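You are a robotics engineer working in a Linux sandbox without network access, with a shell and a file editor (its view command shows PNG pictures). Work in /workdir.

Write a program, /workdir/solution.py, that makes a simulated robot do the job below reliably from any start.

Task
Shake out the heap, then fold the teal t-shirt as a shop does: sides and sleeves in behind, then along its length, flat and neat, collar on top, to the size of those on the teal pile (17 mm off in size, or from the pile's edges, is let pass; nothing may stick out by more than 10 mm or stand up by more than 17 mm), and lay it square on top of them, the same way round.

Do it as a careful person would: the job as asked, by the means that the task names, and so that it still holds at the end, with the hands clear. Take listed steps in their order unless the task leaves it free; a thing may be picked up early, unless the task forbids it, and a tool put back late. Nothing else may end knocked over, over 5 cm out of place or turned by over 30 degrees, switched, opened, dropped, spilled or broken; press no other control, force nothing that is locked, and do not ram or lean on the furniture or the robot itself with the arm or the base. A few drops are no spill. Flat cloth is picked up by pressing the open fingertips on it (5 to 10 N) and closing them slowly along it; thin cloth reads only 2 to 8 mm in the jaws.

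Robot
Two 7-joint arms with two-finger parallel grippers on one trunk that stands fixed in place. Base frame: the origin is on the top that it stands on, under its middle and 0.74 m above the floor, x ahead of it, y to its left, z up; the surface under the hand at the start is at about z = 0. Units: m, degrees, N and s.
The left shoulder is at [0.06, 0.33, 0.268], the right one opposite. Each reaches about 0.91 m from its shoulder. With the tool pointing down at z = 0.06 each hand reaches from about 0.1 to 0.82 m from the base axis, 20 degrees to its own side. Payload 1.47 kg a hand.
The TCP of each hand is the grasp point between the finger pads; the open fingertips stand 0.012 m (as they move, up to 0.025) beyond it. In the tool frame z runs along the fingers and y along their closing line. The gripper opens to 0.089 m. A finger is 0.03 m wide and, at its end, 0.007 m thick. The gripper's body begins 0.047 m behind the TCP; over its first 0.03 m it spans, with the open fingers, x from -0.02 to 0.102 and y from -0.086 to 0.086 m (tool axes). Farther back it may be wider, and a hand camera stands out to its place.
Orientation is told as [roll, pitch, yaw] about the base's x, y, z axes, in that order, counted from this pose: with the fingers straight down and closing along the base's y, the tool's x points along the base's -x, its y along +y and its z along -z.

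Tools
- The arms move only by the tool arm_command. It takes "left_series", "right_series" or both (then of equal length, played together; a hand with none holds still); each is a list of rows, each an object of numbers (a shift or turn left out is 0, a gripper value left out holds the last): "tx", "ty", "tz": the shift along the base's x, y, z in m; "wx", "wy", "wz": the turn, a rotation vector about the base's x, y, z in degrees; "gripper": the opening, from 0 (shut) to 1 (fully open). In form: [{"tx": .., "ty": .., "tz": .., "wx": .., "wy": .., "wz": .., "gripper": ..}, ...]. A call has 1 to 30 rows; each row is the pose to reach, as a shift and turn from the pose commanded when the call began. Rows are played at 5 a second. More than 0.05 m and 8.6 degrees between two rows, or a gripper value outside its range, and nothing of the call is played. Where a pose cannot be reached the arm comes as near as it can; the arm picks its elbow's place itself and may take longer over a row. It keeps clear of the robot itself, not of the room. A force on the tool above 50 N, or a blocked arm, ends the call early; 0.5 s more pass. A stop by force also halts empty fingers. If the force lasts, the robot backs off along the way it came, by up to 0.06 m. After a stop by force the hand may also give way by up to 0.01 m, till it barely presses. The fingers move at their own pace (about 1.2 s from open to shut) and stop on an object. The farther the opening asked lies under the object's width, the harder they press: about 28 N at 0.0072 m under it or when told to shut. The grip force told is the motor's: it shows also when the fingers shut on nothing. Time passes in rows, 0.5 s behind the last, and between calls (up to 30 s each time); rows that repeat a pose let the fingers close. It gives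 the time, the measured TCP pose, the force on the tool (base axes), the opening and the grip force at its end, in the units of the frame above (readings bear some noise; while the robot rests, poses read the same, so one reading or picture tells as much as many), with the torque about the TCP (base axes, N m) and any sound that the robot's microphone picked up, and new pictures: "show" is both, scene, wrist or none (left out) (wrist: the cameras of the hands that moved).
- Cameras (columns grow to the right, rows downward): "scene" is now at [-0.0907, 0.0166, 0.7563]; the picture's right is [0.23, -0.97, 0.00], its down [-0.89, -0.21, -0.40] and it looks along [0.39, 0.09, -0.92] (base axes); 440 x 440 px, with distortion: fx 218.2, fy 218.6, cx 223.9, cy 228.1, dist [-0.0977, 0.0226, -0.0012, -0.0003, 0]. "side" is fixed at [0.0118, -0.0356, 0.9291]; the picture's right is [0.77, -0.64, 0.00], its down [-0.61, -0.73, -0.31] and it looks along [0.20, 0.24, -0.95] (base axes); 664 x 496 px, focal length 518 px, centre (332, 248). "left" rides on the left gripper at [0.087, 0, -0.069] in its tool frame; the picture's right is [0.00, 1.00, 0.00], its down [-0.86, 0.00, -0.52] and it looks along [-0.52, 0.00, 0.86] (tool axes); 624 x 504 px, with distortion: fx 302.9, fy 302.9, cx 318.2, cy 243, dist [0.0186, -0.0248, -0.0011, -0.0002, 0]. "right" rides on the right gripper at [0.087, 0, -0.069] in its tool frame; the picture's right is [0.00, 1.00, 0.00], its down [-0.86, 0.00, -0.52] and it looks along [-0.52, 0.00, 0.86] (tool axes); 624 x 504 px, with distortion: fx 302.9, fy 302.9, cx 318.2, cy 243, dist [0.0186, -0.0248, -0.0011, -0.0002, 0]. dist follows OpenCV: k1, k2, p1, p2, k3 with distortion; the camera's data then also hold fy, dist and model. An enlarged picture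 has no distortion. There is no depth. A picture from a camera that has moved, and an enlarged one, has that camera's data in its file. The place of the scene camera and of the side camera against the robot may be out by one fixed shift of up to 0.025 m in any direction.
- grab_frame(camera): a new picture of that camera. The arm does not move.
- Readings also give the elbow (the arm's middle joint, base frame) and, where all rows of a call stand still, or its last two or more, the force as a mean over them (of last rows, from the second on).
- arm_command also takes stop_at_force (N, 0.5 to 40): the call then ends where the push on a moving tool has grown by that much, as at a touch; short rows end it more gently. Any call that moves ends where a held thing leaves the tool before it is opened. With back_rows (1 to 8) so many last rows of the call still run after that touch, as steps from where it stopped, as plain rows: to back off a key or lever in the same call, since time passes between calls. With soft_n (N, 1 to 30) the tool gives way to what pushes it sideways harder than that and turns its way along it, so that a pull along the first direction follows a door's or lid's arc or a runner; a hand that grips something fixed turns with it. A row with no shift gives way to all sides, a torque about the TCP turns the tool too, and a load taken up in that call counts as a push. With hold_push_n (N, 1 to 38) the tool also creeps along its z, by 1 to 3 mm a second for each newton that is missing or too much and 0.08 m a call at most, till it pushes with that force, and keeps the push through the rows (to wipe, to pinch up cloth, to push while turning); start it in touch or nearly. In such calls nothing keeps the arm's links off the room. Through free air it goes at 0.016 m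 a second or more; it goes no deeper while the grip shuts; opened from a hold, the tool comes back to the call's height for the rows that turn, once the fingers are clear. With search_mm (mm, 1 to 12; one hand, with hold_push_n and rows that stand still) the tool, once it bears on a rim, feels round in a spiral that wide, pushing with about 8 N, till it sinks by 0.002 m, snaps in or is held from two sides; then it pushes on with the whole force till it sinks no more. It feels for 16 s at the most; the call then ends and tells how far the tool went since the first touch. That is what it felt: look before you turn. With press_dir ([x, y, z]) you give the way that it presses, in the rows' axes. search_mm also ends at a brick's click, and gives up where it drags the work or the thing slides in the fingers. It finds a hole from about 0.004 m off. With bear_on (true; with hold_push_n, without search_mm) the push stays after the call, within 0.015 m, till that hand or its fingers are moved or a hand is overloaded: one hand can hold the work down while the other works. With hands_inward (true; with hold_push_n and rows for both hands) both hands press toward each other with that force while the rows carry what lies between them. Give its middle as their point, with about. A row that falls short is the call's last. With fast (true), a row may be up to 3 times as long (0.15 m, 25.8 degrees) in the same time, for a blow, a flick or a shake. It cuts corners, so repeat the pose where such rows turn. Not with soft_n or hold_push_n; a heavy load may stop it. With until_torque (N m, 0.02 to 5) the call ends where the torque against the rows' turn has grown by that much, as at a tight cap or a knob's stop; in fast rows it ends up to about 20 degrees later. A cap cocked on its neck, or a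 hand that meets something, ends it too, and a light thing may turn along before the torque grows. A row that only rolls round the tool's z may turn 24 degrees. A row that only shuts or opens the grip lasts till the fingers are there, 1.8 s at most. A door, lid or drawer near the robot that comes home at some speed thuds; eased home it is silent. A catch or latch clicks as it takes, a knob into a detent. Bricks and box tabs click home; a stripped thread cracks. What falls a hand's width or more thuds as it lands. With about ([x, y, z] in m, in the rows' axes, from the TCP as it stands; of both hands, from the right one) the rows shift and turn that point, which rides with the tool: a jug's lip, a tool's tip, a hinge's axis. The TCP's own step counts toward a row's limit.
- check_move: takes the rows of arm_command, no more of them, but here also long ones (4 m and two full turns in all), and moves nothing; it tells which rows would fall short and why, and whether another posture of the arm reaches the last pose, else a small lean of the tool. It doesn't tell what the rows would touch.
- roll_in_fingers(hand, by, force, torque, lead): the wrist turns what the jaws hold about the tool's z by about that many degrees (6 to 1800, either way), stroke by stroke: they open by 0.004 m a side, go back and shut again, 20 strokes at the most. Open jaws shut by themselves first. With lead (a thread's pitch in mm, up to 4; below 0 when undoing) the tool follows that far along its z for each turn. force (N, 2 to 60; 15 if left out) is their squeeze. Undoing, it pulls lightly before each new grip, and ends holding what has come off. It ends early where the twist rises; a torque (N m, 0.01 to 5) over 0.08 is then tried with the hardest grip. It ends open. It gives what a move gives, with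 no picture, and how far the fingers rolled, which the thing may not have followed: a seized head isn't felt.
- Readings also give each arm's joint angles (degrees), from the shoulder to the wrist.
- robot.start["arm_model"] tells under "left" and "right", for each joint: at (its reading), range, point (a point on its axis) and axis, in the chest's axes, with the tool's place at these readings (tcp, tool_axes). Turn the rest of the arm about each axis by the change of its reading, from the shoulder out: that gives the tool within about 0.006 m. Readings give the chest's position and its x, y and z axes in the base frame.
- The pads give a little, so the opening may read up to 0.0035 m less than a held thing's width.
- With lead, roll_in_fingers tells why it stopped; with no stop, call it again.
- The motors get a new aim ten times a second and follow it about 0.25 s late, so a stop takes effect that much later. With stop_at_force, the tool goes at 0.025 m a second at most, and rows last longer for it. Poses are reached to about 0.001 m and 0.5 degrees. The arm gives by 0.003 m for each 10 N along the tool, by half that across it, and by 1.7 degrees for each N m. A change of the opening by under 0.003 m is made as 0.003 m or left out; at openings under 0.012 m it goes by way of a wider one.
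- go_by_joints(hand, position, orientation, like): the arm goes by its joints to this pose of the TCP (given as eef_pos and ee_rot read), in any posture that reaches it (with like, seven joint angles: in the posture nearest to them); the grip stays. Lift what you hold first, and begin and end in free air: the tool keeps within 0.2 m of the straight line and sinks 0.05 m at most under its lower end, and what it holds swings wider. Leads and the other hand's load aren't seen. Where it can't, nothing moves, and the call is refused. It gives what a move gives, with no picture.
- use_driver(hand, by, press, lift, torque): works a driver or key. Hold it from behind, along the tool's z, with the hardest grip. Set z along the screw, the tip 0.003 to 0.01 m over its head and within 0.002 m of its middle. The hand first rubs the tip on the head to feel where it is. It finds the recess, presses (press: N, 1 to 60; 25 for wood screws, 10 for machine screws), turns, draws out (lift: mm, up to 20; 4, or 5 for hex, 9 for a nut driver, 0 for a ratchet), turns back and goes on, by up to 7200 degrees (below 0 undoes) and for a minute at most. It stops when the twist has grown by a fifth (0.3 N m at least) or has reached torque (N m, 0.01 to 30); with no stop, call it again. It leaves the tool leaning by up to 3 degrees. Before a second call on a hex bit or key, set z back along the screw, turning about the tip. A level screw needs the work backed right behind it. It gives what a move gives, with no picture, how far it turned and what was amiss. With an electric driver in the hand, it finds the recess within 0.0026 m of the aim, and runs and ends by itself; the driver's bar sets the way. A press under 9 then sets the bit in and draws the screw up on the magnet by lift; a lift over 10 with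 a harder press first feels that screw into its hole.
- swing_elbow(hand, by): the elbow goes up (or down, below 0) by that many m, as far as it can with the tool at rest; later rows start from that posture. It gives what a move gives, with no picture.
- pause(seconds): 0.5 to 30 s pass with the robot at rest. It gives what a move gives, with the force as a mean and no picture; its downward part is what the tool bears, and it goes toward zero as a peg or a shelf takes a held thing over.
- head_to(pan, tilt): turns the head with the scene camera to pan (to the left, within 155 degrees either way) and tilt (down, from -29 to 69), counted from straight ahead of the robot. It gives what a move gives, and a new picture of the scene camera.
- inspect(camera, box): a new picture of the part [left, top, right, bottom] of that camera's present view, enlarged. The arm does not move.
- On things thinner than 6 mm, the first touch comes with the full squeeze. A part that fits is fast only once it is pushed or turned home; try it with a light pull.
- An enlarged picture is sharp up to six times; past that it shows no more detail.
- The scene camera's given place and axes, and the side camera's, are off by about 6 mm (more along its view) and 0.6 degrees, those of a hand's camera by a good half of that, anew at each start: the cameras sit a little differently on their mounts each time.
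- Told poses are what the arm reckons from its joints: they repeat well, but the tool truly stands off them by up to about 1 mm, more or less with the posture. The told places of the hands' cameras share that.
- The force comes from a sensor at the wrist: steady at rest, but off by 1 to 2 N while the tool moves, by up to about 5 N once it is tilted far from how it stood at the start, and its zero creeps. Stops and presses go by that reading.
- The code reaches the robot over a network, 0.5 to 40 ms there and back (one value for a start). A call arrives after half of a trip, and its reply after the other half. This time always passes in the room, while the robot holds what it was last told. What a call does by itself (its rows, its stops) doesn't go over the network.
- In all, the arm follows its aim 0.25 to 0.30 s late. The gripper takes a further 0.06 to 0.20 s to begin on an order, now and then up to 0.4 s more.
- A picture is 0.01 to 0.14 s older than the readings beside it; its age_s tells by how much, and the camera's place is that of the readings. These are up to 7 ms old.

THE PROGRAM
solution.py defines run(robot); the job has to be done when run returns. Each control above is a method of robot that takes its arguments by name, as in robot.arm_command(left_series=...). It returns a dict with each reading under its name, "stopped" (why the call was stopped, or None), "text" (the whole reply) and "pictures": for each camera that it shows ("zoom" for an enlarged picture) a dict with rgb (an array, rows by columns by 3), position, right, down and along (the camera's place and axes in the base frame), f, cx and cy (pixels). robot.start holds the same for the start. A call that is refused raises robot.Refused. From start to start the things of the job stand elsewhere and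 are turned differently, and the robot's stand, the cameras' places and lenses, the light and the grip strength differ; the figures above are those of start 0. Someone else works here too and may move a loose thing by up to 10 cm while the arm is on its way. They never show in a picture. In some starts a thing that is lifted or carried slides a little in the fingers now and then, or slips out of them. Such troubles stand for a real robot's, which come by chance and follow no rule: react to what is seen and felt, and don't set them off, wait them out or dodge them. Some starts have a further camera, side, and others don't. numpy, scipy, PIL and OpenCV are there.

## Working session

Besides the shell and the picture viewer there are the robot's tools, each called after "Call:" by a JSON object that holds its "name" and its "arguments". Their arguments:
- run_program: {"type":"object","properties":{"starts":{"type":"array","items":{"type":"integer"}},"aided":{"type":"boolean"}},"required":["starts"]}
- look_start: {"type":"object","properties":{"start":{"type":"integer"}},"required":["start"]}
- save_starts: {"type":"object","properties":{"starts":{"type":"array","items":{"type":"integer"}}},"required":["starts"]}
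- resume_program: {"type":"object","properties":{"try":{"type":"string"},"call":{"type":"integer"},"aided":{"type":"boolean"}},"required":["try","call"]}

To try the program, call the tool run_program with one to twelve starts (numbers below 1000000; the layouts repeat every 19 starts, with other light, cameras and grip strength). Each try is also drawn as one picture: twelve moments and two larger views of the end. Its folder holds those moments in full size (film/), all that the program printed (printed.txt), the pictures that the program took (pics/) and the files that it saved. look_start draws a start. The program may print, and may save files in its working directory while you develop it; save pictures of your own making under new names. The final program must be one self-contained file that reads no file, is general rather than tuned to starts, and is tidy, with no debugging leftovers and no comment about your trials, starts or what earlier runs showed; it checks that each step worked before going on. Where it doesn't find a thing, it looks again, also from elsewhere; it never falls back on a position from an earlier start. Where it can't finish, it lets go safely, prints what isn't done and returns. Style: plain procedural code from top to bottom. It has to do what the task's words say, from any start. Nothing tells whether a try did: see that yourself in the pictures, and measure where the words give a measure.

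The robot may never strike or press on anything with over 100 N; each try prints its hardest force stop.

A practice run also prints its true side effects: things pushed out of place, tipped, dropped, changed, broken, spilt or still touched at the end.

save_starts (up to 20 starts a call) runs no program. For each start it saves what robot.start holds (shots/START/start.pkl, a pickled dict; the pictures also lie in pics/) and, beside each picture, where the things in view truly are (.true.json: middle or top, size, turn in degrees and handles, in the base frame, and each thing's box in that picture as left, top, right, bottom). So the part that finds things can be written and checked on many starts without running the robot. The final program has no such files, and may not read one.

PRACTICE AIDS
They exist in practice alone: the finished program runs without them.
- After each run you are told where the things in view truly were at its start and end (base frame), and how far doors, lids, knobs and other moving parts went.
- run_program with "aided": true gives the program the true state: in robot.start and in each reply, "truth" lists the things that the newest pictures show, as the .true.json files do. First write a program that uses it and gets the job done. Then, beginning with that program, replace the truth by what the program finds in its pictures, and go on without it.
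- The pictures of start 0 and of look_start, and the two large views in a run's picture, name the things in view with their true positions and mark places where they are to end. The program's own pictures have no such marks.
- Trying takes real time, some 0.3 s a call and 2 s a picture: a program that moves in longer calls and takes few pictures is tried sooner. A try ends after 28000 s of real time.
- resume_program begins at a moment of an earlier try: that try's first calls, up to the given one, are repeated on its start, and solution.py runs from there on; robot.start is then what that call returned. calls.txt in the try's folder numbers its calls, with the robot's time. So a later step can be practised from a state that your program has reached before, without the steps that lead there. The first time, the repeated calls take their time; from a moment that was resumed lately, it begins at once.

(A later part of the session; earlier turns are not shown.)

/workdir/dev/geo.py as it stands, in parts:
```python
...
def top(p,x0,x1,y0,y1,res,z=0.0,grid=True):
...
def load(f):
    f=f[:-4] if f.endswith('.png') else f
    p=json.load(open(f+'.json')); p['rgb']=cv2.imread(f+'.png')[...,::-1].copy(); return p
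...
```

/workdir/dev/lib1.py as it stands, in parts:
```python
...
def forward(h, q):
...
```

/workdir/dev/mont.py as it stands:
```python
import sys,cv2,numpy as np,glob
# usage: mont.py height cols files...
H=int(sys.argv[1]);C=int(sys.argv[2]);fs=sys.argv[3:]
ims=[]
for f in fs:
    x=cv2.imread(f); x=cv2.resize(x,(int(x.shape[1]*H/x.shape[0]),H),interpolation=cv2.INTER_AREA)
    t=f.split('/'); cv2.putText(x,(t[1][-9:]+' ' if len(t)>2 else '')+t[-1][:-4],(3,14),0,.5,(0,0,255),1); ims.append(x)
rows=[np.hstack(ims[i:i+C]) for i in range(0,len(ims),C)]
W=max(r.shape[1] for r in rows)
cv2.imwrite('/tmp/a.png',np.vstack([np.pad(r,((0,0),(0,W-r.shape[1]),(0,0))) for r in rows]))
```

View /tmp/a.png

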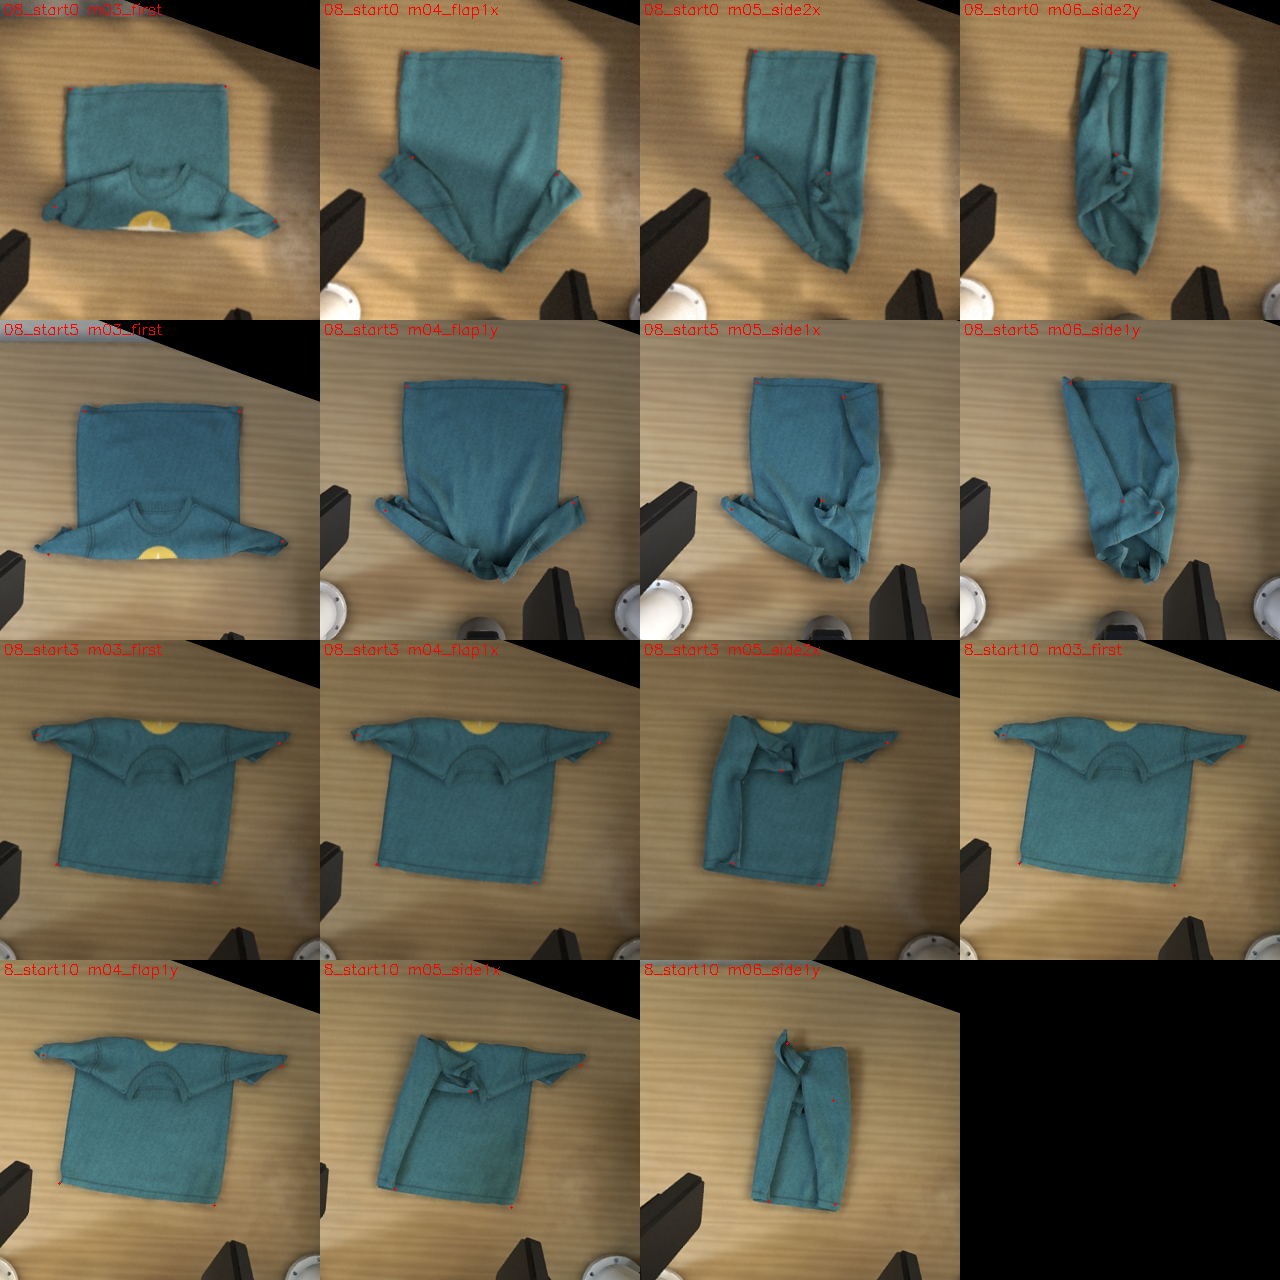

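```bash
cd /workdir && python3 dev/mont.py 320 4 runs/008_start6/m0[3-6]*.png runs/008_start13/m0[3-6]*.png runs/008_start9/m0[3-6]*.png runs/008_start14/m0[3-6]*.png; for s in 6 13 9; do echo == $s; sed -n '/laid/,$p' runs/008_start$s/log.txt | cut -c1-330 | head -30; done
```

```text
== 6
laid t 51.2 real 276 | l [0.3218, 0.2429, 0.0319] F[-0.3, -0.4, 0.3] gap 0.0028 q[17, -8, 1, 164, 0, 27, 95] | r [0.3219, -0.245, 0.0307] F[-0.2, 1.5, 1.1] gap 0.0037 q[8, -8, 10, 165, 3, 27, -74]
    own [[0.602, 0.153, 0.002], [0.598, -0.16, 0.002], [0.337, -0.247, 0.007], [0.337, 0.232, 0.009]] neck [0.42, -0.011, 0.007] open 0.7 top 0.027 c [0.409, -0.003, 0.006]
   press {'right': -9.9, 'left': 12.5} {'right': 0.005, 'left': 0.005}
   press {'right': -2.5, 'left': 15.6} {'right': np.float64(-0.0007336243346451827), 'left': np.float64(0.007986375665354819)}
   >> 63.5 stopped in row 1 (left hand): the force on the tool passed its limit at 55 N (the readings are from after the stop) (hand on the other arm); the commanded pose is now the measured one
pinched t 69.0 real 352 | r [0.3979, -0.0962, 0.0296] F[-0.5, -0.5, 3.9] gap 0.0031 q[8, 12, 24, 141, -8, 27, -47] | l [0.3834, 0.0761, 0.0312] F[-0.9, 0.5, 0.4] gap 0.0012 q[68, 12, -28, 141, 13, 28, -64]
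over t 72.3 real 374 | r [0.2061, -0.0884, 0.0292] F[14.0, -6.1, 2.5] gap 0.0031 q[22, -9, 40, 164, 15, 26, -38] | l [0.1974, 0.091, 0.0291] F[-14.2, 5.8, 3.4] gap 0.0 q[77, -10, -18, 167, -13, 22, -22]
    own [[0.6, 0.153, 0.002], [0.591, -0.163, 0.002], [0.261, -0.236, 0.006], [0.381, 0.191, 0.008]] neck [0.269, -0.041, 0.012] open 0.82 top 0.03 c [0.385, -0.004, 0.005]
   press {'right': 3.7, 'left': 0.5} {'right': 0.002, 'left': 0.002}
   press {'right': 4.3, 'left': 2.6} {'right': np.float64(0.0022215642747773576), 'left': np.float64(-0.00014601254606144893)}
pinched t 90.4 real 439 | r [0.2735, -0.2312, 0.0304] F[-0.9, 1.0, 3.7] gap 0.0028 q[7, -11, 30, 165, -16, 37, -37] | l [0.5712, -0.16, 0.0275] F[-0.9, 0.0, 2.3] gap 0.004 q[46, 59, -7, 60, 13, 56, -55]
over t 94.1 real 466 | r [0.281, 0.0514, 0.0334] F[-0.3, -0.5, 4.9] gap 0.0028 q[25, 17, 32, 134, -18, 31, -15] | l [0.5746, -0.0376, 0.0323] F[-0.6, 0.2, 2.0] gap 0.004 q[44, 45, -11, 84, 11, 51, -62]
   >> 101.4 stopped in row 7 (right hand): the force on the tool passed its limit at 57 N (the readings are from after the stop) (hand on the other arm); the commanded pose is now the measured one
    own [[0.6, 0.162, 0.002], [0.585, -0.026, 0.013], [0.276, 0.076, 0.028], [0.387, 0.202, 0.007]] neck [0.266, -0.009, 0.016] open 0.56 top 0.044 c [0.39, 0.052, 0.009]
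   >> 102.6 stopped in row 3 (left hand): the force on the tool passed its limit at 64 N (the readings are from after the stop) (hand on the other arm); the commanded pose is now the measured one
   >> 105.0 stopped in row 4 (left hand): the force on the tool passed its limit at 57 N (the readings are from after the stop) (hand on the other arm); the commanded pose is now the measured one
   press {'left': -1.2, 'right': -0.3} {'left': 0.002, 'right': 0.002}
   >> 106.3 right hand out of reach, approached as far as the arm can: row 2 (row 2: the arm would meet the other arm; short by 0.014 m and 3.0 degrees) / stopped in row 3 (right hand): the force on the tool passed its limit at 50 N (the readings are from after the stop) (hand on the other arm); the commanded pose is now the mea
   press {'left': 0.9, 'right': 0.1} {'left': np.float64(0.18857637566535482), 'right': np.float64(0.1347098237982257)}
   >> 107.5 right hand out of reach, approached as far as the arm can: row 2 (row 2: the arm would meet the other arm; short by 0.02 m and 5.0 degrees)
pinched t 113.0 real 508 | l [0.4446, 0.1573, 0.2319] F[33.7, -5.4, -1.0] gap 0.0264 q[94, -28, -62, 128, -27, 64, 29] | r [0.4012, 0.0982, 0.1604] F[-34.6, 6.4, 1.0] gap 0.0 q[20, 14, 37, 117, -37, 44, 38]
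== 13
laid t 45.1 real 271 | l [0.5207, 0.2538, 0.031] F[0.1, -1.3, 0.5] gap 0.0027 q[17, 19, -7, 128, 4, 32, 96] | r [0.5198, -0.2543, 0.0301] F[-0.6, 0.9, 0.8] gap 0.004 q[1, 19, 8, 129, -5, 32, -76]
    own [[0.223, -0.135, 0.009], [0.259, 0.182, 0.006], [0.514, 0.231, 0.01], [0.507, -0.255, 0.007]] neck [0.436, -0.003, 0.006] open 0.73 top 0.024 c [0.437, 0.002, 0.005]
   press {'left': 13.6, 'right': -7.6} {'left': 0.005, 'right': 0.005}
   press {'left': 15.2, 'right': -5.2} {'left': np.float64(0.008939091660529922), 'right': np.float64(0.0007790916605299241)}
   >> 57.7 stopped in row 1 (left hand): the force on the tool passed its limit at 53 N (the readings are from after the stop) (hand on the other arm); the commanded pose is now the measured one
pinched t 63.3 real 339 | l [0.4642, 0.0809, 0.0323] F[-0.1, 0.0, 0.2] gap 0.0 q[61, 22, -29, 126, 19, 34, -80] | r [0.4619, -0.095, 0.0294] F[0.4, 0.2, 2.1] gap 0.0 q[11, 20, 17, 129, -9, 31, -44]
   >> 66.3 stopped in row 11 (left hand): the force on the tool passed its limit at 50 N (the readings are from after the stop) (hand on the other arm); the commanded pose is now the measured one
over t 66.3 real 346 | l [0.6359, 0.0519, 0.0285] F[0.4, -0.4, 1.0] gap 0.0 q[34, 45, -16, 87, 40, 49, -103] | r [0.6317, -0.1063, 0.0363] F[0.9, -0.1, 0.0] gap 0.0 q[9, 42, 14, 89, -11, 50, -53]
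    own [[0.223, -0.135, 0.008], [0.258, 0.182, 0.006], [0.514, 0.232, 0.009], [0.508, -0.251, 0.007]] neck [0.435, -0.002, 0.006] open 0.72 top 0.022 c [0.435, 0.004, 0.005]
   press {'left': 2.6, 'right': 0.6} {'left': 0.002, 'right': 0.002}
   press {'left': 2.6, 'right': 3.2} {'left': np.float64(0.001883047542751407), 'right': np.float64(-0.00016711513319048969)}
pinched t 85.0 real 402 | l [0.278, 0.1779, 0.0291] F[0.3, -0.6, 2.5] gap 0.0032 q[55, -9, -19, 166, -21, 28, -40] | r [0.532, 0.2358, 0.029] F[-1.0, -0.1, 3.0] gap 0.0036 q[35, 64, 23, 57, -17, 51, -29]
over t 88.9 real 452 | l [0.2641, 0.0543, 0.0325] F[0.2, 0.7, 2.4] gap 0.0032 q[66, 0, -12, 155, 0, 24, -42] | r [0.5014, -0.0566, 0.0333] F[-0.4, 1.2, 5.3] gap 0.0036 q[10, 28, 22, 116, -16, 38, -40]
    own [[0.215, -0.151, 0.007], [0.243, 0.034, 0.011], [0.422, -0.137, 0.022], [0.505, -0.268, 0.007]] neck [0.424, -0.022, 0.006] open 0.49 top 0.045 c [0.415, -0.063, 0.009]
   >> 97.9 left hand out of reach, approached as far as the arm can: row 7 (row 7: the arm would meet the other arm; short by 0.036 m and 2.0 degrees) / right hand out of reach, approached as far as the arm can: row 7 (row 7: the arm would meet the other arm; short by 0.024 m and 1.0 degrees)
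   >> 98.7 left hand out of reach, approached as far as the arm can: row 1 (row 1: the arm would meet the other arm; short by 0.024 m and 1.0 degrees) / right hand out of reach, approached as far as the arm can: row 1 (row 1: the arm would meet the other arm; short by 0.032 m and 1.0 degrees) / stopped in row 2 (left hand): the 
   press {'right': -0.2, 'left': -1.1} {'right': 0.002, 'left': 0.002}
   >> 99.5 left hand out of reach, approached as far as the arm can: row 1 (row 1: the arm would meet the other arm; short by 0.025 m and 1.0 degrees) / right hand out of reach, approached as far as the arm can: row 1 (row 1: the arm would meet the other arm; short by 0.019 m and 1.0 degrees)
   press {'right': 0.8, 'left': -0.8} {'right': np.float64(0.17307019704304935), 'left': np.float64(0.2056980763518289)}
   >> 100.1 left hand out of reach, approached as far as the arm can: row 1 (row 1: the arm would meet the other arm; short by 0.024 m and 1.0 degrees) / right hand out of reach, approached as far as the arm can: row 1 (row 1: the arm would meet the other arm; short by 0.019 m and 1.0 degrees) / stopped in row 1 (left hand): the
pinched t 101.3 real 491 | r [0.3133, -0.2006, 0.2017] F[-0.3, 0.2, -0.3] gap 0.0 q[-3, -39, 25, 152, 20, 67, 14] | l [0.439, -0.1481, 0.2363] F[0.2, -0.3, -0.1] gap 0.0 q[36, 16, 21, 102, -27, 49, 60]
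== 9
laid t 49.8 real 279 | l [0.3219, 0.251, 0.032] F[0.1, -1.6, 0.4] gap 0.0028 q[18, -9, -1, 165, 0, 26, 94] | r [0.3214, -0.2528, 0.0304] F[0.5, 1.6, 1.2] gap 0.0041 q[5, -9, 11, 165, 4, 26, -76]
    own [[0.579, 0.137, 0.009], [0.591, -0.167, 0.002], [0.331, -0.261, 0.007], [0.306, 0.208, 0.01]] neck [0.408, -0.024, 0.006] open 0.69 top 0.024 c [0.396, -0.017, 0.006]
   press {'right': -9.5, 'left': 12.1} {'right': 0.005, 'left': 0.005}
   press {'right': -3.9, 'left': 14.3} {'right': np.float64(-0.00011362433464517843), 'left': np.float64(0.007966375665354818)}
   >> 62.0 stopped in row 1 (left hand): the force on the tool passed its limit at 56 N (the readings are from after the stop) (hand on the other arm); the commanded pose is now the measured one
pinched t 67.6 real 354 | r [0.3912, -0.11, 0.0299] F[0.5, 0.3, 5.0] gap 0.0032 q[7, 10, 24, 143, -7, 27, -52] | l [0.3665, 0.0614, 0.0314] F[-0.6, -0.7, 0.1] gap 0.0 q[67, 11, -25, 141, 11, 28, -57]
over t 71.3 real 399 | r [0.1803, -0.1235, 0.0336] F[12.0, -5.4, 16.6] gap 0.0028 q[54, -16, 24, 172, -46, 31, 33] | l [0.1678, 0.06, 0.0237] F[-8.9, 6.1, -10.6] gap 0.0 q[80, -1, 3, 161, -63, 35, 50]
    own [[0.567, 0.136, 0.009], [0.586, -0.168, 0.002], [0.283, -0.258, 0.002], [0.346, 0.167, 0.009]] neck [0.264, -0.079, 0.009] open 0.8 top 0.034 c [0.367, -0.025, 0.005]
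   press {'right': 1.8, 'left': 3.2} {'right': 0.002, 'left': 0.002}
   press {'right': 4.8, 'left': 2.6} {'right': np.float64(0.0013785128482578053), 'left': np.float64(0.0013631356428174212)}
pinched t 87.9 real 461 | r [0.2752, -0.2511, 0.0291] F[-0.3, 0.4, 2.2] gap 0.0024 q[43, -14, -28, 168, -8, 34, 19] | l [0.5757, -0.1647, 0.0283] F[-0.1, 1.0, 2.8] gap 0.0 q[52, 60, -13, 60, 5, 54, 47]
over t 91.5 real 488 | r [0.2689, 0.0107, 0.0314] F[-0.2, -0.6, 0.7] gap 0.0024 q[64, 25, 1, 118, -15, 64, 71] | l [0.5574, -0.0385, 0.0309] F[0.0, 0.3, -0.2] gap 0.0 q[19, 37, 14, 106, 40, 24, -2]
    own [[0.571, 0.136, 0.01], [0.586, -0.123, 0.019], [0.285, -0.001, 0.012], [0.354, 0.178, 0.009]] neck [0.264, -0.064, 0.006] open 0.65 top 0.038 c [0.369, 0.004, 0.007]
   press {'left': 7.1, 'right': 2.2} {'left': 0.002, 'right': 0.002}
   press {'left': 4.9, 'right': 2.8} {'left': np.float64(0.005666375665354815), 'right': np.float64(0.002396375665354816)}
pinched t 108.4 real 553 | l [0.3424, 0.1854, 0.03] F[-1.0, -0.2, 4.8] gap 0.0032 q[41, -3, -14, 160, -1, 22, -58] | r [0.5479, 0.131, 0.0275] F[0.6, -0.1, 3.2] gap 0.0036 q[54, 55, -18, 69, 17, 57, -58]
   >> 110.7 left hand out of reach, approached as far as the arm can: row 9 (row 9: the arm would meet the other arm; short by 0.02 m and 2.0 degrees)
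over t 110.7 real 572 | l [0.3496, 0.0495, 0.1054] F[0.1, 0.7, -0.4] gap 0.0028 q[48, 7, 0, 128, -11, 58, -29] | r [0.5505, 0.0627, 0.0674] F[0.1, 0.5, 0.0] gap 0.0015 q[42, 36, -9, 97, 31, 41, -80]
   >> 114.5 left hand out of reach, approached as far as the arm can: row 2 (row 2: the arm would meet the other arm; short by 0.029 m and 3.0 degrees)
    own [[0.568, 0.133, 0.004], [0.586, -0.123, 0.019], [0.287, -0.001, 0.012], [0.37, 0.023, 0.016]] neck [0.265, -0.063, 0.006] open 0.6 top 0.038 c [0.373, -0.005, 0.009]
end t 117.8 real 584 | l [0.2787, 0.0314, 0.3962] F[0.8, 0.1, -0.3] gap 0.0888 q[159, 74, -139, 130, 46, 81, -6] | r [0.4602, -0.3311, 0.3001] F[0.2, 0.2, 0.2] gap 0.0888 q[23, -24, -19, 130, -9, 63, 8]
```

View /tmp/a.png

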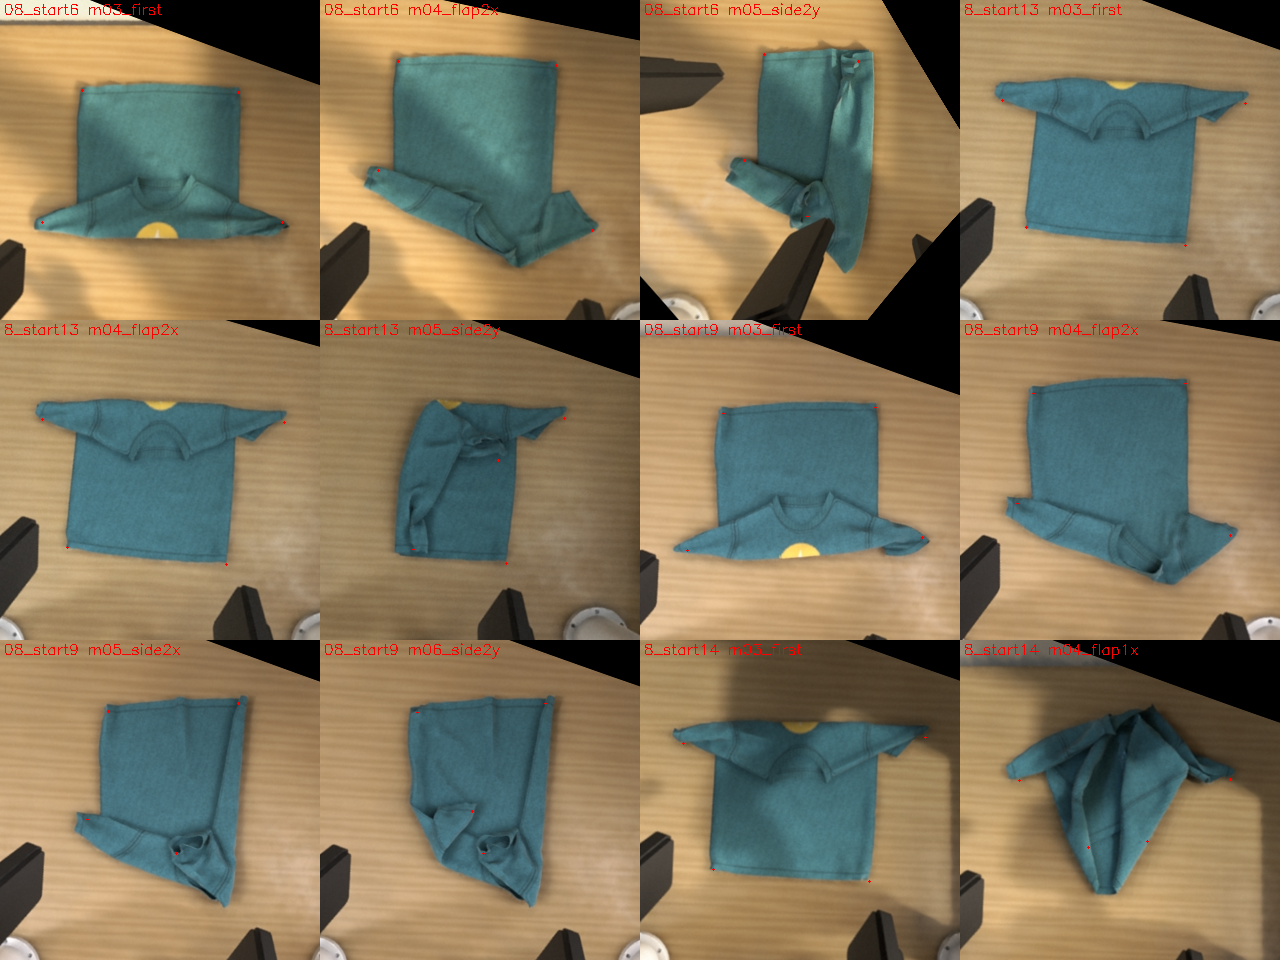

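```bash
cd /workdir
ls runs/008_start6/film; grep -n "" runs/008_start6/calls.txt | sed -n 1,12p | cut -c1-200; python3 - <<'E'
import pickle
s=pickle.load(open('/workdir/shots/0/start.pkl','rb'))
print(s['arm_model']['left'])
import json,glob
for f in glob.glob('/workdir/shots/0/pics/*scene*.true.json'):
    for t in json.load(open(f)) if isinstance(json.load(open(f)),list) else json.load(open(f)).get('things',[]):
        print(t)
E
```

```text
00_0s.png
01_9s.png
02_19s.png
03_24s.png
04_40s.png
05_45s.png
06_57s.png
07_69s.png
08_82s.png
09_90s.png
10_103s.png
11_113s.png
1:1 3.6 s go_by_joints
2:2 7.3 s go_by_joints
3:3 8.5 s head_to
4:4 8.6 s grab_frame
5:5 11.8 s arm_command
6:6 13.6 s arm_command
7:7 19.2 s arm_command
8:8 24.2 s arm_command
9:9 24.2 s grab_frame
10:10 25.9 s arm_command
11:11 27.7 s arm_command
12:12 28.4 s arm_command
{'at': [82.71, -51.09, -41.71, 120.12, -31.95, 100.75, -133.02], 'range': [[-175.0, 175.0], [-116.0, 118.0], [-175.0, 175.0], [-3.0, 181.0], [-175.0, 175.0], [-95.0, 178.0], [-175.0, 175.0]], 'point': [[0.06, 0.33, 0.0], [0.06, 0.33, 0.0], [0.0311, 0.5562, 0.1841], [0.0689, 0.5362, 0.2146], [0.3203, 0.3276, 0.3434], [0.3203, 0.3276, 0.3434], [0.3725, 0.2723, 0.2465]], 'axis': [[0.0, 0.0, -1.0], [0.9919, 0.1268, 0.0], [0.0987, -0.7719, -0.6281], [0.6875, 0.5092, -0.5177], [-0.6718, 0.7167, -0.1873], [0.7293, 0.6842, 0.0024], [-0.0023, -0.0011, 1.0]], 'slides': [False, False, False, False, False, False, False], 'tcp': [0.3729, 0.2725, 0.0967], 'tool_axes': [[-1.0, -0.0027, -0.0023], [-0.0027, 1.0, 0.0011], [0.0023, 0.0011, -1.0]]}
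{'name': 'teal t-shirt', 'centre': [0.169, 0.057, 0.032], 'corners': [[0.052, 0.009, 0.008], [0.125, -0.041, 0.002], [0.269, 0.128, 0.004], [0.22, 0.158, 0.004]], 'top_z': 0.111, 'own_corners': [[0.165, 0.136, 0.001], [0.174, 0.064, 0.001], [0.071, 0.008, 0.001], [0.246, 0.112, 0.001]], 'lies_open': 0.2, 'neck': [0.147, -0.027, 0.005], 'box': [196, 218, 250, 274]}
```

View /workdir/runs/008_start9/film.png

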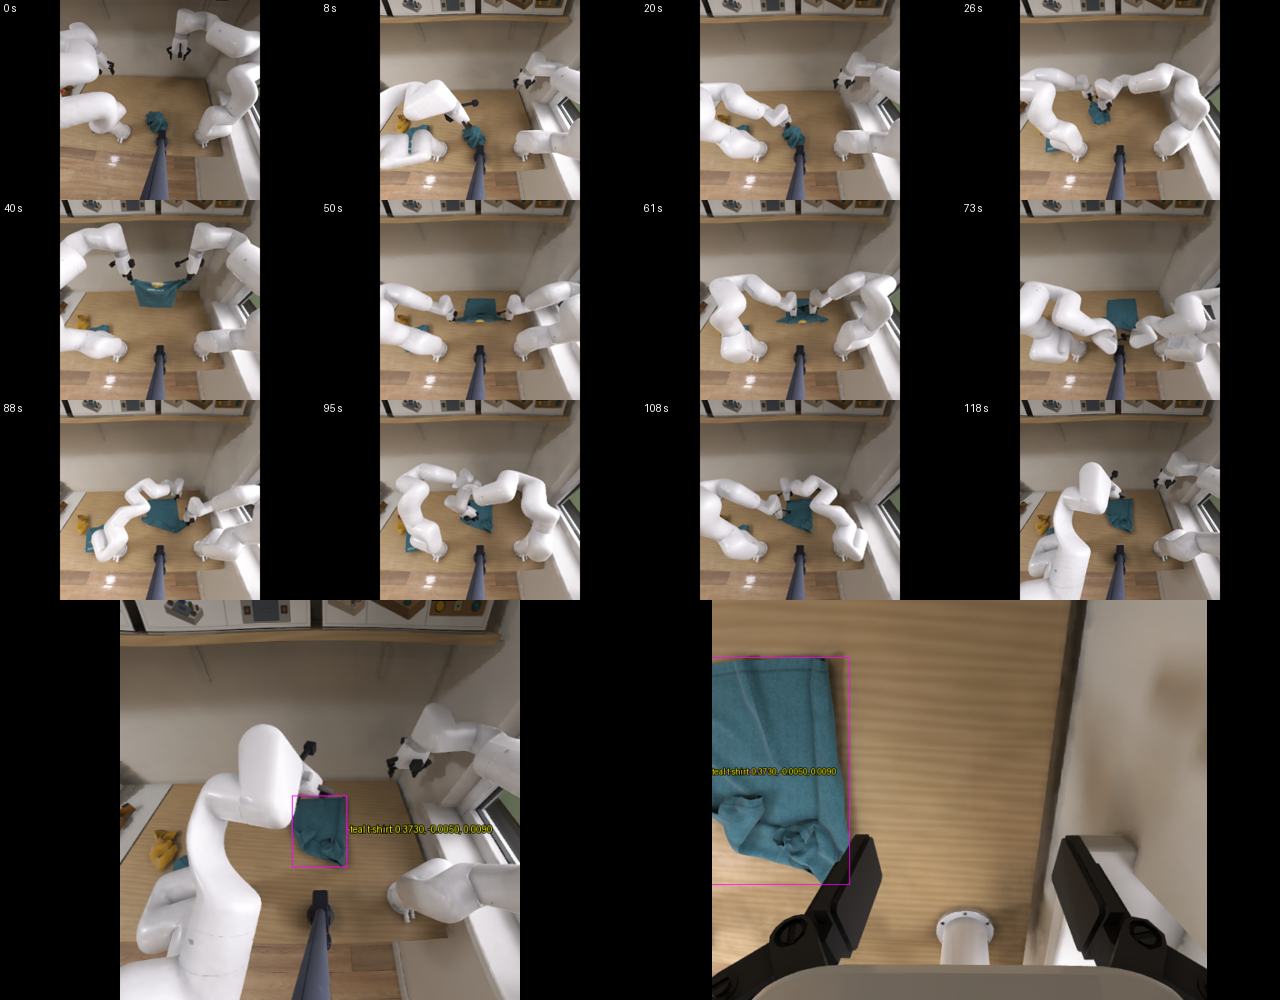

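```bash
mkdir -p /workdir/src && cd /workdir && cat > src/a_body.py <<'E'
import itertools

import cv2
import numpy as np
from scipy.spatial.transform import Rotation as Rot

HANDS = ('left', 'right')
OTHER = {'left': 'right', 'right': 'left'}
BASE = {'left': np.array([0.06, 0.33]), 'right': np.array([0.06, -0.33])}
SHOULDER_Z = 0.268
DOWN = np.diag([-1.0, 1.0, -1.0])
FULL = 0.089
S = {}


# ---------------------------------------------------------------- geometry
# A "stance" of a hand is [x, y, z, cam, tilt_x, tilt_y]: the lowest edge of the shut fingertips, the
# direction of its camera side and the way and angle that its fingertips lean (degrees).

def unit(a):
    return np.stack([np.cos(np.radians(a)), np.sin(np.radians(a))], -1)


def angle(v):
    v = np.asarray(v)
    return np.degrees(np.arctan2(v[..., 1], v[..., 0]))


def wrap(a):
    return (a + 180.0) % 360.0 - 180.0


def norm(v):
    return np.linalg.norm(v, axis=-1)


def normed(v):
    return v / np.maximum(norm(v), 1e-9)[..., None]


def left_of(v):
    return np.stack([-v[..., 1], v[..., 0]], -1)


def dot(a, b):
    return np.sum(a * b, -1)


def stance(h, xy, z, cam=None, tilt=(0.0, 0.0)):
    az = angle(np.asarray(xy)[:2] - BASE[h])
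    return np.array([xy[0], xy[1], z, az if cam is None else az + wrap(cam - az), tilt[0], tilt[1]])


def raised(V, dz):
    return V + np.array([0, 0, dz, 0, 0, 0])


def tip_offset(R):
    edge = np.clip(6 * R[..., 2, :2], -1, 1) * [0.015, 0.007]
    return 0.0245 * R[..., 2] - edge[..., :1] * R[..., 0] - edge[..., 1:] * R[..., 1]


def tool_pose(V):
    """TCP place and tool axes of stances."""
    V = np.asarray(V, float)
    flat = V.reshape(-1, 6)
    zero = np.zeros(len(flat))
    swing = Rot.from_rotvec(np.stack([flat[:, 5], -flat[:, 4], zero], 1), degrees=True)
    twist = Rot.from_rotvec(np.stack([zero, zero, flat[:, 3] + 180], 1), degrees=True)
    R = ((swing * twist).as_matrix() @ DOWN).reshape(V.shape[:-1] + (3, 3))
    return V[..., :3] - tip_offset(R), R


def stance_of(h, p, R):
    tilt = normed(R[:2, 2]) * np.degrees(np.arccos(np.clip(-R[2, 2], -1, 1)))
    swing = Rot.from_rotvec([tilt[1], -tilt[0], 0], degrees=True).as_matrix()
    tips = p + tip_offset(R)
    return stance(h, tips, tips[2], angle((swing.T @ R)[:, 0]), tilt)


# ---------------------------------------------------------------- room for the arms
HAND_BALLS = np.array([[0, 0, 0], [0, 0.035, -0.06], [0, -0.035, -0.06], [0.085, 0, -0.08],
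                       [0, 0, -0.11], [0, 0, -0.175], [0, 0, -0.24]])
RADII = np.array([0.02, 0.035, 0.035, 0.032, 0.048, 0.045, 0.05,
                  0.06, 0.05, 0.05, 0.06, 0.08, 0.07, 0.07, 0.09, 0.07, 0.065])


def limbs(h, V):
    """Balls that cover the arm with its elbow on top, and how far (m) its joints stay from their limits."""
    p, R = tool_pose(V)
    z = R[..., 2]
    shoulder = np.r_[BASE[h], SHOULDER_Z]
    flange = p - 0.247 * z
    fore = normed((flange - shoulder) * [1, 1, 0]) + [0, 0, 0.3]
    for _ in range(6):
        side = normed(fore - dot(fore, z)[..., None] * z)
        wrist = flange - 0.076 * side
        out = normed((wrist - shoulder) * [1, 1, 0])
        W = dot(wrist - shoulder, out) + 1j * (wrist[..., 2] - SHOULDER_Z)
        D = np.abs(W)
        E = 0.2977 * W / D * np.exp(1j * np.arccos(np.clip((D * D - 0.0347) / (0.5954 * D), -1, 1)))
        f = (W - E) / np.abs(W - E) * np.exp(-0.2225j)
        fore = f.real[..., None] * out + f.imag[..., None] * [0, 0, 1]
    arm = np.stack([W, W - 0.09 * f, W - 0.18 * f, W - 0.27 * f, E, 0.68 * E, 0.36 * E, 0 * E, 0 * E - 0.11j, 0 * E - 0.21j], -1)
    arm = shoulder + arm.real[..., None] * out[..., None, :] + arm.imag[..., None] * [0, 0, 1]
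    hand = p[..., None, :] + np.einsum('...ij,kj->...ki', R, HAND_BALLS)
    bend = np.degrees(np.arccos(np.clip(dot(fore, z), -1, 1)))
    roll = np.degrees(np.arccos(np.clip(dot(side, R[..., 0]), -1, 1)))
    up = normed([0, 0, 1] - fore[..., 2:] * fore)
    twist = np.degrees(np.arccos(np.clip(-dot(normed(z - dot(z, fore)[..., None] * fore), up), -1, 1)))
    joints = np.minimum.reduce([0.645 - D, D - 0.175, W.real - 0.07, (bend - 8) / 400, (150 - roll) / 600, (95 - twist) / 600])
    return np.concatenate([hand, arm], -2), joints


def slack(h, V):
    """Least room (m) that stances leave to the joints' limits, the walls, the shelf, the mast and the arm itself."""
    P, joints = limbs(h, V)
    gaps = np.hypot(P[..., 0] - np.clip(P[..., 0], -0.08, np.where(P[..., 2] < 0.2, 0.05, 0.0)), P[..., 1]) - 0.035
    for normal, offset, shelf in S['walls']:
        a = offset - P[..., :2] @ normal
        gaps = np.minimum(gaps, a)
        if shelf:
            gaps = np.minimum(gaps, np.hypot(np.maximum(a - 0.24, 0), np.maximum(0.70 - P[..., 2], 0)))
    gaps[..., 1:7] = np.minimum(gaps[..., 1:7], P[..., 1:7, 2] + 0.02)
    own = norm(P[..., :7, None, :] - P[..., None, 14:, :]) - RADII[:7, None] - RADII[14:]
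    return np.minimum.reduce([(gaps - RADII)[..., :12].min(-1), own.min((-1, -2)) + 0.015, joints])


def apart(L, R):
    """Least distance between the two arms, from their balls."""
    L, R = L.astype(np.float32), R.astype(np.float32)
    d2 = dot(L, L)[..., :, None] + dot(R, R)[..., None, :] - 2 * L @ np.swapaxes(R, -1, -2)
    return (np.sqrt(np.maximum(d2, 0)) - RADII[:, None] - RADII).min((-1, -2))


LEANS = np.arange(-40.0, 51.0, 10.0)
ENOUGH = 0.03


def postures(h, way, keep):
    """The best ways for a hand to follow a path of stances, leaning about its closing line, either side forward."""
    f = np.linspace(0, 1, len(way))
    az = angle(way[:, :2] - BASE[h])
    options, costs = [], []
    for flip, a, b in itertools.product((0.0, 180.0), LEANS, LEANS):
        if abs(a - b) <= 50:
            V = way.copy()
            V[:, 3] += az[0] + wrap(way[0, 3] + flip - az[0]) - way[0, 3]
            V[:, 4:] += (a + f * (b - a))[:, None] * unit(V[:, 3])
            options.append(V)
            costs.append((abs(a) + abs(b) + abs(a - b)) * 4e-5 + np.abs(V[:, 3] - az).max() * 2e-5)
    options, costs = np.array(options), np.array(costs)
    room = np.minimum(slack(h, options).min(1), ENOUGH)
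    best = np.argsort(costs - room)[:keep]
    return options[best], room[best], costs[best]


def share_out(ways, keep=70):
    """Gives one or two paths to the hands. Returns the room that this leaves and each hand's stances."""
    found = []
    for order in (HANDS, HANDS[::-1]):
        sets = {h: postures(h, way, keep) for h, way in zip(order, ways)}
        if len(ways) == 1:
            V, room, cost = sets[order[0]]
            found.append((room[0] - cost[0], room[0], {order[0]: V[0]}))
            continue
        (VL, room_l, cost_l), (VR, room_r, cost_r) = sets['left'], sets['right']
        room = np.minimum(room_l[:, None], room_r)
        if room.max() > -0.03:
            room = np.minimum(room, apart(limbs('left', VL)[0][:, None], limbs('right', VR)[0][None]).min(-1))
        else:
            room = room - 0.2
        score = room - cost_l[:, None] - cost_r
        i, j = np.unravel_index(score.argmax(), score.shape)
        found.append((score[i, j], room[i, j], {'left': VL[i], 'right': VR[j]}))
    return max(found, key=lambda f: f[0])[1:]
E
cat > dev/t_plan.py <<'E'
import sys,time
exec(open('/workdir/src/a_body.py').read())
def set_room(A):
    S['walls']=[(np.array([1.,0]),0.73,True),(np.array([0,-1.]),0.53,False)] if A else [(np.array([-.747,.664]),.417,True),(np.array([.664,.747]),1.06,False)]
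def arc(p,q,along,tip=0,n=5):
    f=np.linspace(0,1,n); u=normed(q-p); r=norm(q-p)/2
    return np.array([np.r_[p+u*r*(1-np.cos(np.pi*k)),0.6*r*np.sin(np.pi*k),along,-u*tip*k] for k in f])
def ops(c,a,tip=25):
    e=unit(a); d=left_of(e); P=lambda s,t:c+(s-0.216)*e+t*d
    o={}
    o['flap']=[arc(P(0.215,t),P(0.42,t),a+90,tip) for t in(.085,-.085)]
    for sg in(1,-1):
        o['side%d'%sg]=[arc(P(s,sg*t),P(s,sg*(0.184-t)),a,tip) for s,t in((0.02,0.155),(0.33,0.23))]
    o['len']=[arc(P(0.01,t),P(0.39,t),a+90,tip) for t in(.06,-.06)]
    return o
if __name__=='__main__':
  for A,cs in((1,[(0.42,0),(0.45,0.05)]),(0,[(0.48,0.3),(0.45,0.25)])):
    set_room(A)
    for c in cs:
      for a in ([0,20,40,60,180,200,220,240] if A else [-30,-10,10,30,60,80,150,170,190,210,240]):
        t=time.time()
        print('AB'[1-A],c,a,{k:round(float(share_out(w)[0]),3) for k,w in ops(np.array(c),a).items()},round(time.time()-t,1))
E
python3 dev/t_plan.py
```

```text
A (0.42, 0) 0 {'flap': -0.238, 'side1': 0.03, 'side-1': 0.03, 'len': -0.013} 0.4
A (0.42, 0) 20 {'flap': -0.25, 'side1': 0.03, 'side-1': 0.022, 'len': -0.061} 0.3
A (0.42, 0) 40 {'flap': -0.283, 'side1': 0.03, 'side-1': 0.01, 'len': -0.255} 0.2
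A (0.42, 0) 60 {'flap': -0.257, 'side1': 0.03, 'side-1': 0.003, 'len': -0.034} 0.3
A (0.42, 0) 180 {'flap': -0.002, 'side1': 0.014, 'side-1': 0.014, 'len': -0.001} 0.4
A (0.42, 0) 200 {'flap': -0.007, 'side1': 0.017, 'side-1': 0.03, 'len': 0.0} 0.4
A (0.42, 0) 220 {'flap': 0.03, 'side1': 0.015, 'side-1': 0.03, 'len': 0.013} 0.4
A (0.42, 0) 240 {'flap': 0.03, 'side1': 0.023, 'side-1': 0.03, 'len': 0.003} 0.4
A (0.45, 0.05) 0 {'flap': -0.268, 'side1': 0.03, 'side-1': 0.03, 'len': -0.238} 0.2
A (0.45, 0.05) 20 {'flap': -0.294, 'side1': 0.03, 'side-1': 0.028, 'len': -0.266} 0.2
A (0.45, 0.05) 40 {'flap': -0.337, 'side1': 0.03, 'side-1': 0.006, 'len': -0.309} 0.2
A (0.45, 0.05) 60 {'flap': -0.315, 'side1': 0.03, 'side-1': -0.014, 'len': -0.285} 0.2
A (0.45, 0.05) 180 {'flap': 0.005, 'side1': 0.018, 'side-1': 0.017, 'len': -0.008} 0.4
A (0.45, 0.05) 200 {'flap': 0.002, 'side1': 0.01, 'side-1': 0.03, 'len': -0.007} 0.4
A (0.45, 0.05) 220 {'flap': 0.022, 'side1': 0.01, 'side-1': 0.03, 'len': -0.028} 0.4
A (0.45, 0.05) 240 {'flap': 0.03, 'side1': 0.01, 'side-1': 0.03, 'len': -0.011} 0.4
B (0.48, 0.3) -30 {'flap': 0.011, 'side1': -0.391, 'side-1': -0.316, 'len': 0.02} 0.2
B (0.48, 0.3) -10 {'flap': -0.023, 'side1': -0.328, 'side-1': -0.256, 'len': -0.014} 0.2
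B (0.48, 0.3) 10 {'flap': -0.353, 'side1': -0.031, 'side-1': 0.021, 'len': -0.333} 0.2
B (0.48, 0.3) 30 {'flap': -0.47, 'side1': 0.018, 'side-1': 0.03, 'len': -0.441} 0.2
B (0.48, 0.3) 60 {'flap': -0.549, 'side1': 0.03, 'side-1': 0.03, 'len': -0.521} 0.2
B (0.48, 0.3) 80 {'flap': -0.483, 'side1': 0.03, 'side-1': 0.03, 'len': -0.454} 0.2
B (0.48, 0.3) 150 {'flap': -0.007, 'side1': -0.314, 'side-1': -0.396, 'len': -0.006} 0.3
B (0.48, 0.3) 170 {'flap': 0.024, 'side1': -0.307, 'side-1': -0.389, 'len': 0.013} 0.2
B (0.48, 0.3) 190 {'flap': -0.018, 'side1': -0.022, 'side-1': -0.293, 'len': -0.274} 0.2
B (0.48, 0.3) 210 {'flap': -0.0, 'side1': 0.024, 'side-1': -0.027, 'len': -0.373} 0.2
B (0.48, 0.3) 240 {'flap': -0.236, 'side1': 0.03, 'side-1': 0.021, 'len': -0.441} 0.2
B (0.45, 0.25) -30 {'flap': 0.013, 'side1': -0.333, 'side-1': -0.257, 'len': 0.022} 0.2
B (0.45, 0.25) -10 {'flap': 0.004, 'side1': -0.273, 'side-1': -0.006, 'len': 0.023} 0.2
B (0.45, 0.25) 10 {'flap': -0.304, 'side1': 0.002, 'side-1': 0.03, 'len': -0.283} 0.2
B (0.45, 0.25) 30 {'flap': -0.418, 'side1': 0.029, 'side-1': 0.03, 'len': -0.389} 0.2
B (0.45, 0.25) 60 {'flap': -0.491, 'side1': 0.03, 'side-1': 0.03, 'len': -0.463} 0.3
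B (0.45, 0.25) 80 {'flap': -0.429, 'side1': 0.03, 'side-1': 0.03, 'len': -0.399} 0.2
B (0.45, 0.25) 150 {'flap': 0.006, 'side1': -0.256, 'side-1': -0.338, 'len': 0.014} 0.2
B (0.45, 0.25) 170 {'flap': 0.018, 'side1': -0.25, 'side-1': -0.331, 'len': 0.018} 0.2
B (0.45, 0.25) 190 {'flap': -0.022, 'side1': -0.004, 'side-1': -0.241, 'len': -0.029} 0.2
B (0.45, 0.25) 210 {'flap': 0.005, 'side1': 0.03, 'side-1': -0.01, 'len': -0.32} 0.2
B (0.45, 0.25) 240 {'flap': 0.022, 'side1': 0.03, 'side-1': 0.018, 'len': -0.382} 0.3
```

```bash
cd /workdir && cat dev/geo.py | head -50; ls runs/008_start13/pics runs/008_start6/pics runs/007_start*/m04*; python3 - <<'E'
import sys; sys.path.insert(0,'dev')
from geo import *
import cv2,glob
ims=[]
for f,b in (('runs/008_start13/pics',(0.18,0.58,-0.3,0.3)),('runs/008_start6/pics',(0.26,0.66,-0.3,0.3))):
    fs=sorted(glob.glob(f+'/*left.png')); print(fs)
E
```

```text
import numpy as np, cv2
def project(p, P):
    P=np.asarray(P,float); d=P-np.asarray(p['position'])
    z=d@np.asarray(p['along']); zz=np.maximum(z,1e-3); x=d@np.asarray(p['right'])/zz; y=d@np.asarray(p['down'])/zz
    r2=x*x+y*y
    if p.get('dist') is not None:
        k1,k2,p1,p2,k3=p['dist']; s=1+k1*r2+k2*r2*r2+k3*r2**3
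        x,y=x*s+2*p1*x*y+p2*(r2+2*x*x), y*s+p1*(r2+2*y*y)+2*p2*x*y
    u=p['f']*x+p['cx']; v=p.get('fy',p['f'])*y+p['cy']
    bad=(z<0.01)|(r2>3.2)
    return np.where(bad,-1e4,u),np.where(bad,-1e4,v)
def top(p,x0,x1,y0,y1,res,z=0.0,grid=True):
    xs=np.arange(x1,x0,-res); ys=np.arange(y1,y0,-res)
    X,Y=np.meshgrid(xs,ys,indexing='ij')
    u,v=project(p,np.stack([X,Y,0*X+z],-1))
    im=cv2.remap(p['rgb'],u.astype('f4'),v.astype('f4'),cv2.INTER_LINEAR)[...,::-1].copy()
    if grid:
        o=im.copy()
        for x in np.arange(np.ceil(x0*10),x1*10)/10:
            r=int(round((x1-x)/res)); cv2.line(o,(0,r),(im.shape[1],r),(255,255,255),1); cv2.putText(im,'%.1f'%x,(0,r-2),0,.4,(0,0,255),1);cv2.putText(o,'%.1f'%x,(0,r-2),0,.4,(0,0,255),1)
        for y in np.arange(np.ceil(y0*10),y1*10)/10:
            c=int(round((y1-y)/res)); cv2.line(o,(c,0),(c,im.shape[0]),(255,255,255),1); cv2.putText(im,'%.1f'%y,(c+2,10),0,.4,(0,0,255),1);cv2.putText(o,'%.1f'%y,(c+2,10),0,.4,(0,0,255),1)
        im=cv2.addWeighted(im,.75,o,.25,0)
    return im
import json
def load(f):
    f=f[:-4] if f.endswith('.png') else f
    p=json.load(open(f+'.json')); p['rgb']=cv2.imread(f+'.png')[...,::-1].copy(); return p
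def ray(p,u,v):
    K=np.array([[p['f'],0,p['cx']],[0,p.get('fy',p['f']),p['cy']],[0,0,1]])
    x=cv2.undistortPointsIter(np.array([[[u,v]]],float),K,np.array(p.get('dist',[0]*5),float),None,None,(3,50,1e-9))[0,0]
    return x[0]*np.array(p['right'])+x[1]*np.array(p['down'])+np.array(p['along'])
def ground(p,u,v,z=0):
    d=ray(p,u,v); o=np.array(p['position']); return o+d*(z-o[2])/d[2]
runs/007_start0/m04_second.png
runs/007_start10/m04_second.png
runs/007_start13/m04_second.png
runs/007_start14/m04_second.png
runs/007_start3/m04_second.png
runs/007_start5/m04_second.png
runs/007_start6/m04_second.png
runs/007_start9/m04_second.png

runs/008_start13/pics:
000_left.json
000_left.png
000_right.json
000_right.png
000_scene.json
000_scene.png
000_side.json
000_side.png
004_scene.json
004_scene.png
005_left.json
005_left.png
013_right.json
013_right.png
027_scene.json
027_scene.png
035_left.json
035_left.png
048_left.json
048_left.png
060_left.json
060_left.png

runs/008_start6/pics:
000_left.json
000_left.png
000_right.json
000_right.png
000_scene.json
000_scene.png
000_side.json
000_side.png
004_scene.json
004_scene.png
005_left.json
005_left.png
012_right.json
012_right.png
030_scene.json
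030_scene.png
038_left.json
038_left.png
051_left.json
051_left.png
063_left.json
063_left.png
['runs/008_start13/pics/000_left.png', 'runs/008_start13/pics/005_left.png', 'runs/008_start13/pics/035_left.png', 'runs/008_start13/pics/048_left.png', 'runs/008_start13/pics/060_left.png']
['runs/008_start6/pics/000_left.png', 'runs/008_start6/pics/005_left.png', 'runs/008_start6/pics/038_left.png', 'runs/008_start6/pics/051_left.png', 'runs/008_start6/pics/063_left.png']
```

```bash
cd /workdir && python3 - <<'E'
import sys; sys.path.insert(0,'dev')
from geo import *
a=top(load('runs/008_start13/pics/035_left.png'),0.18,0.58,-0.3,0.3,0.0006,0.006)
b=top(load('runs/008_start6/pics/038_left.png'),0.26,0.66,-0.3,0.3,0.0006,0.006)
cv2.imwrite('/tmp/a.png',np.clip(np.vstack([a,b])*1.35,0,255).astype('u1'))
E
```

```text
(no output)
```

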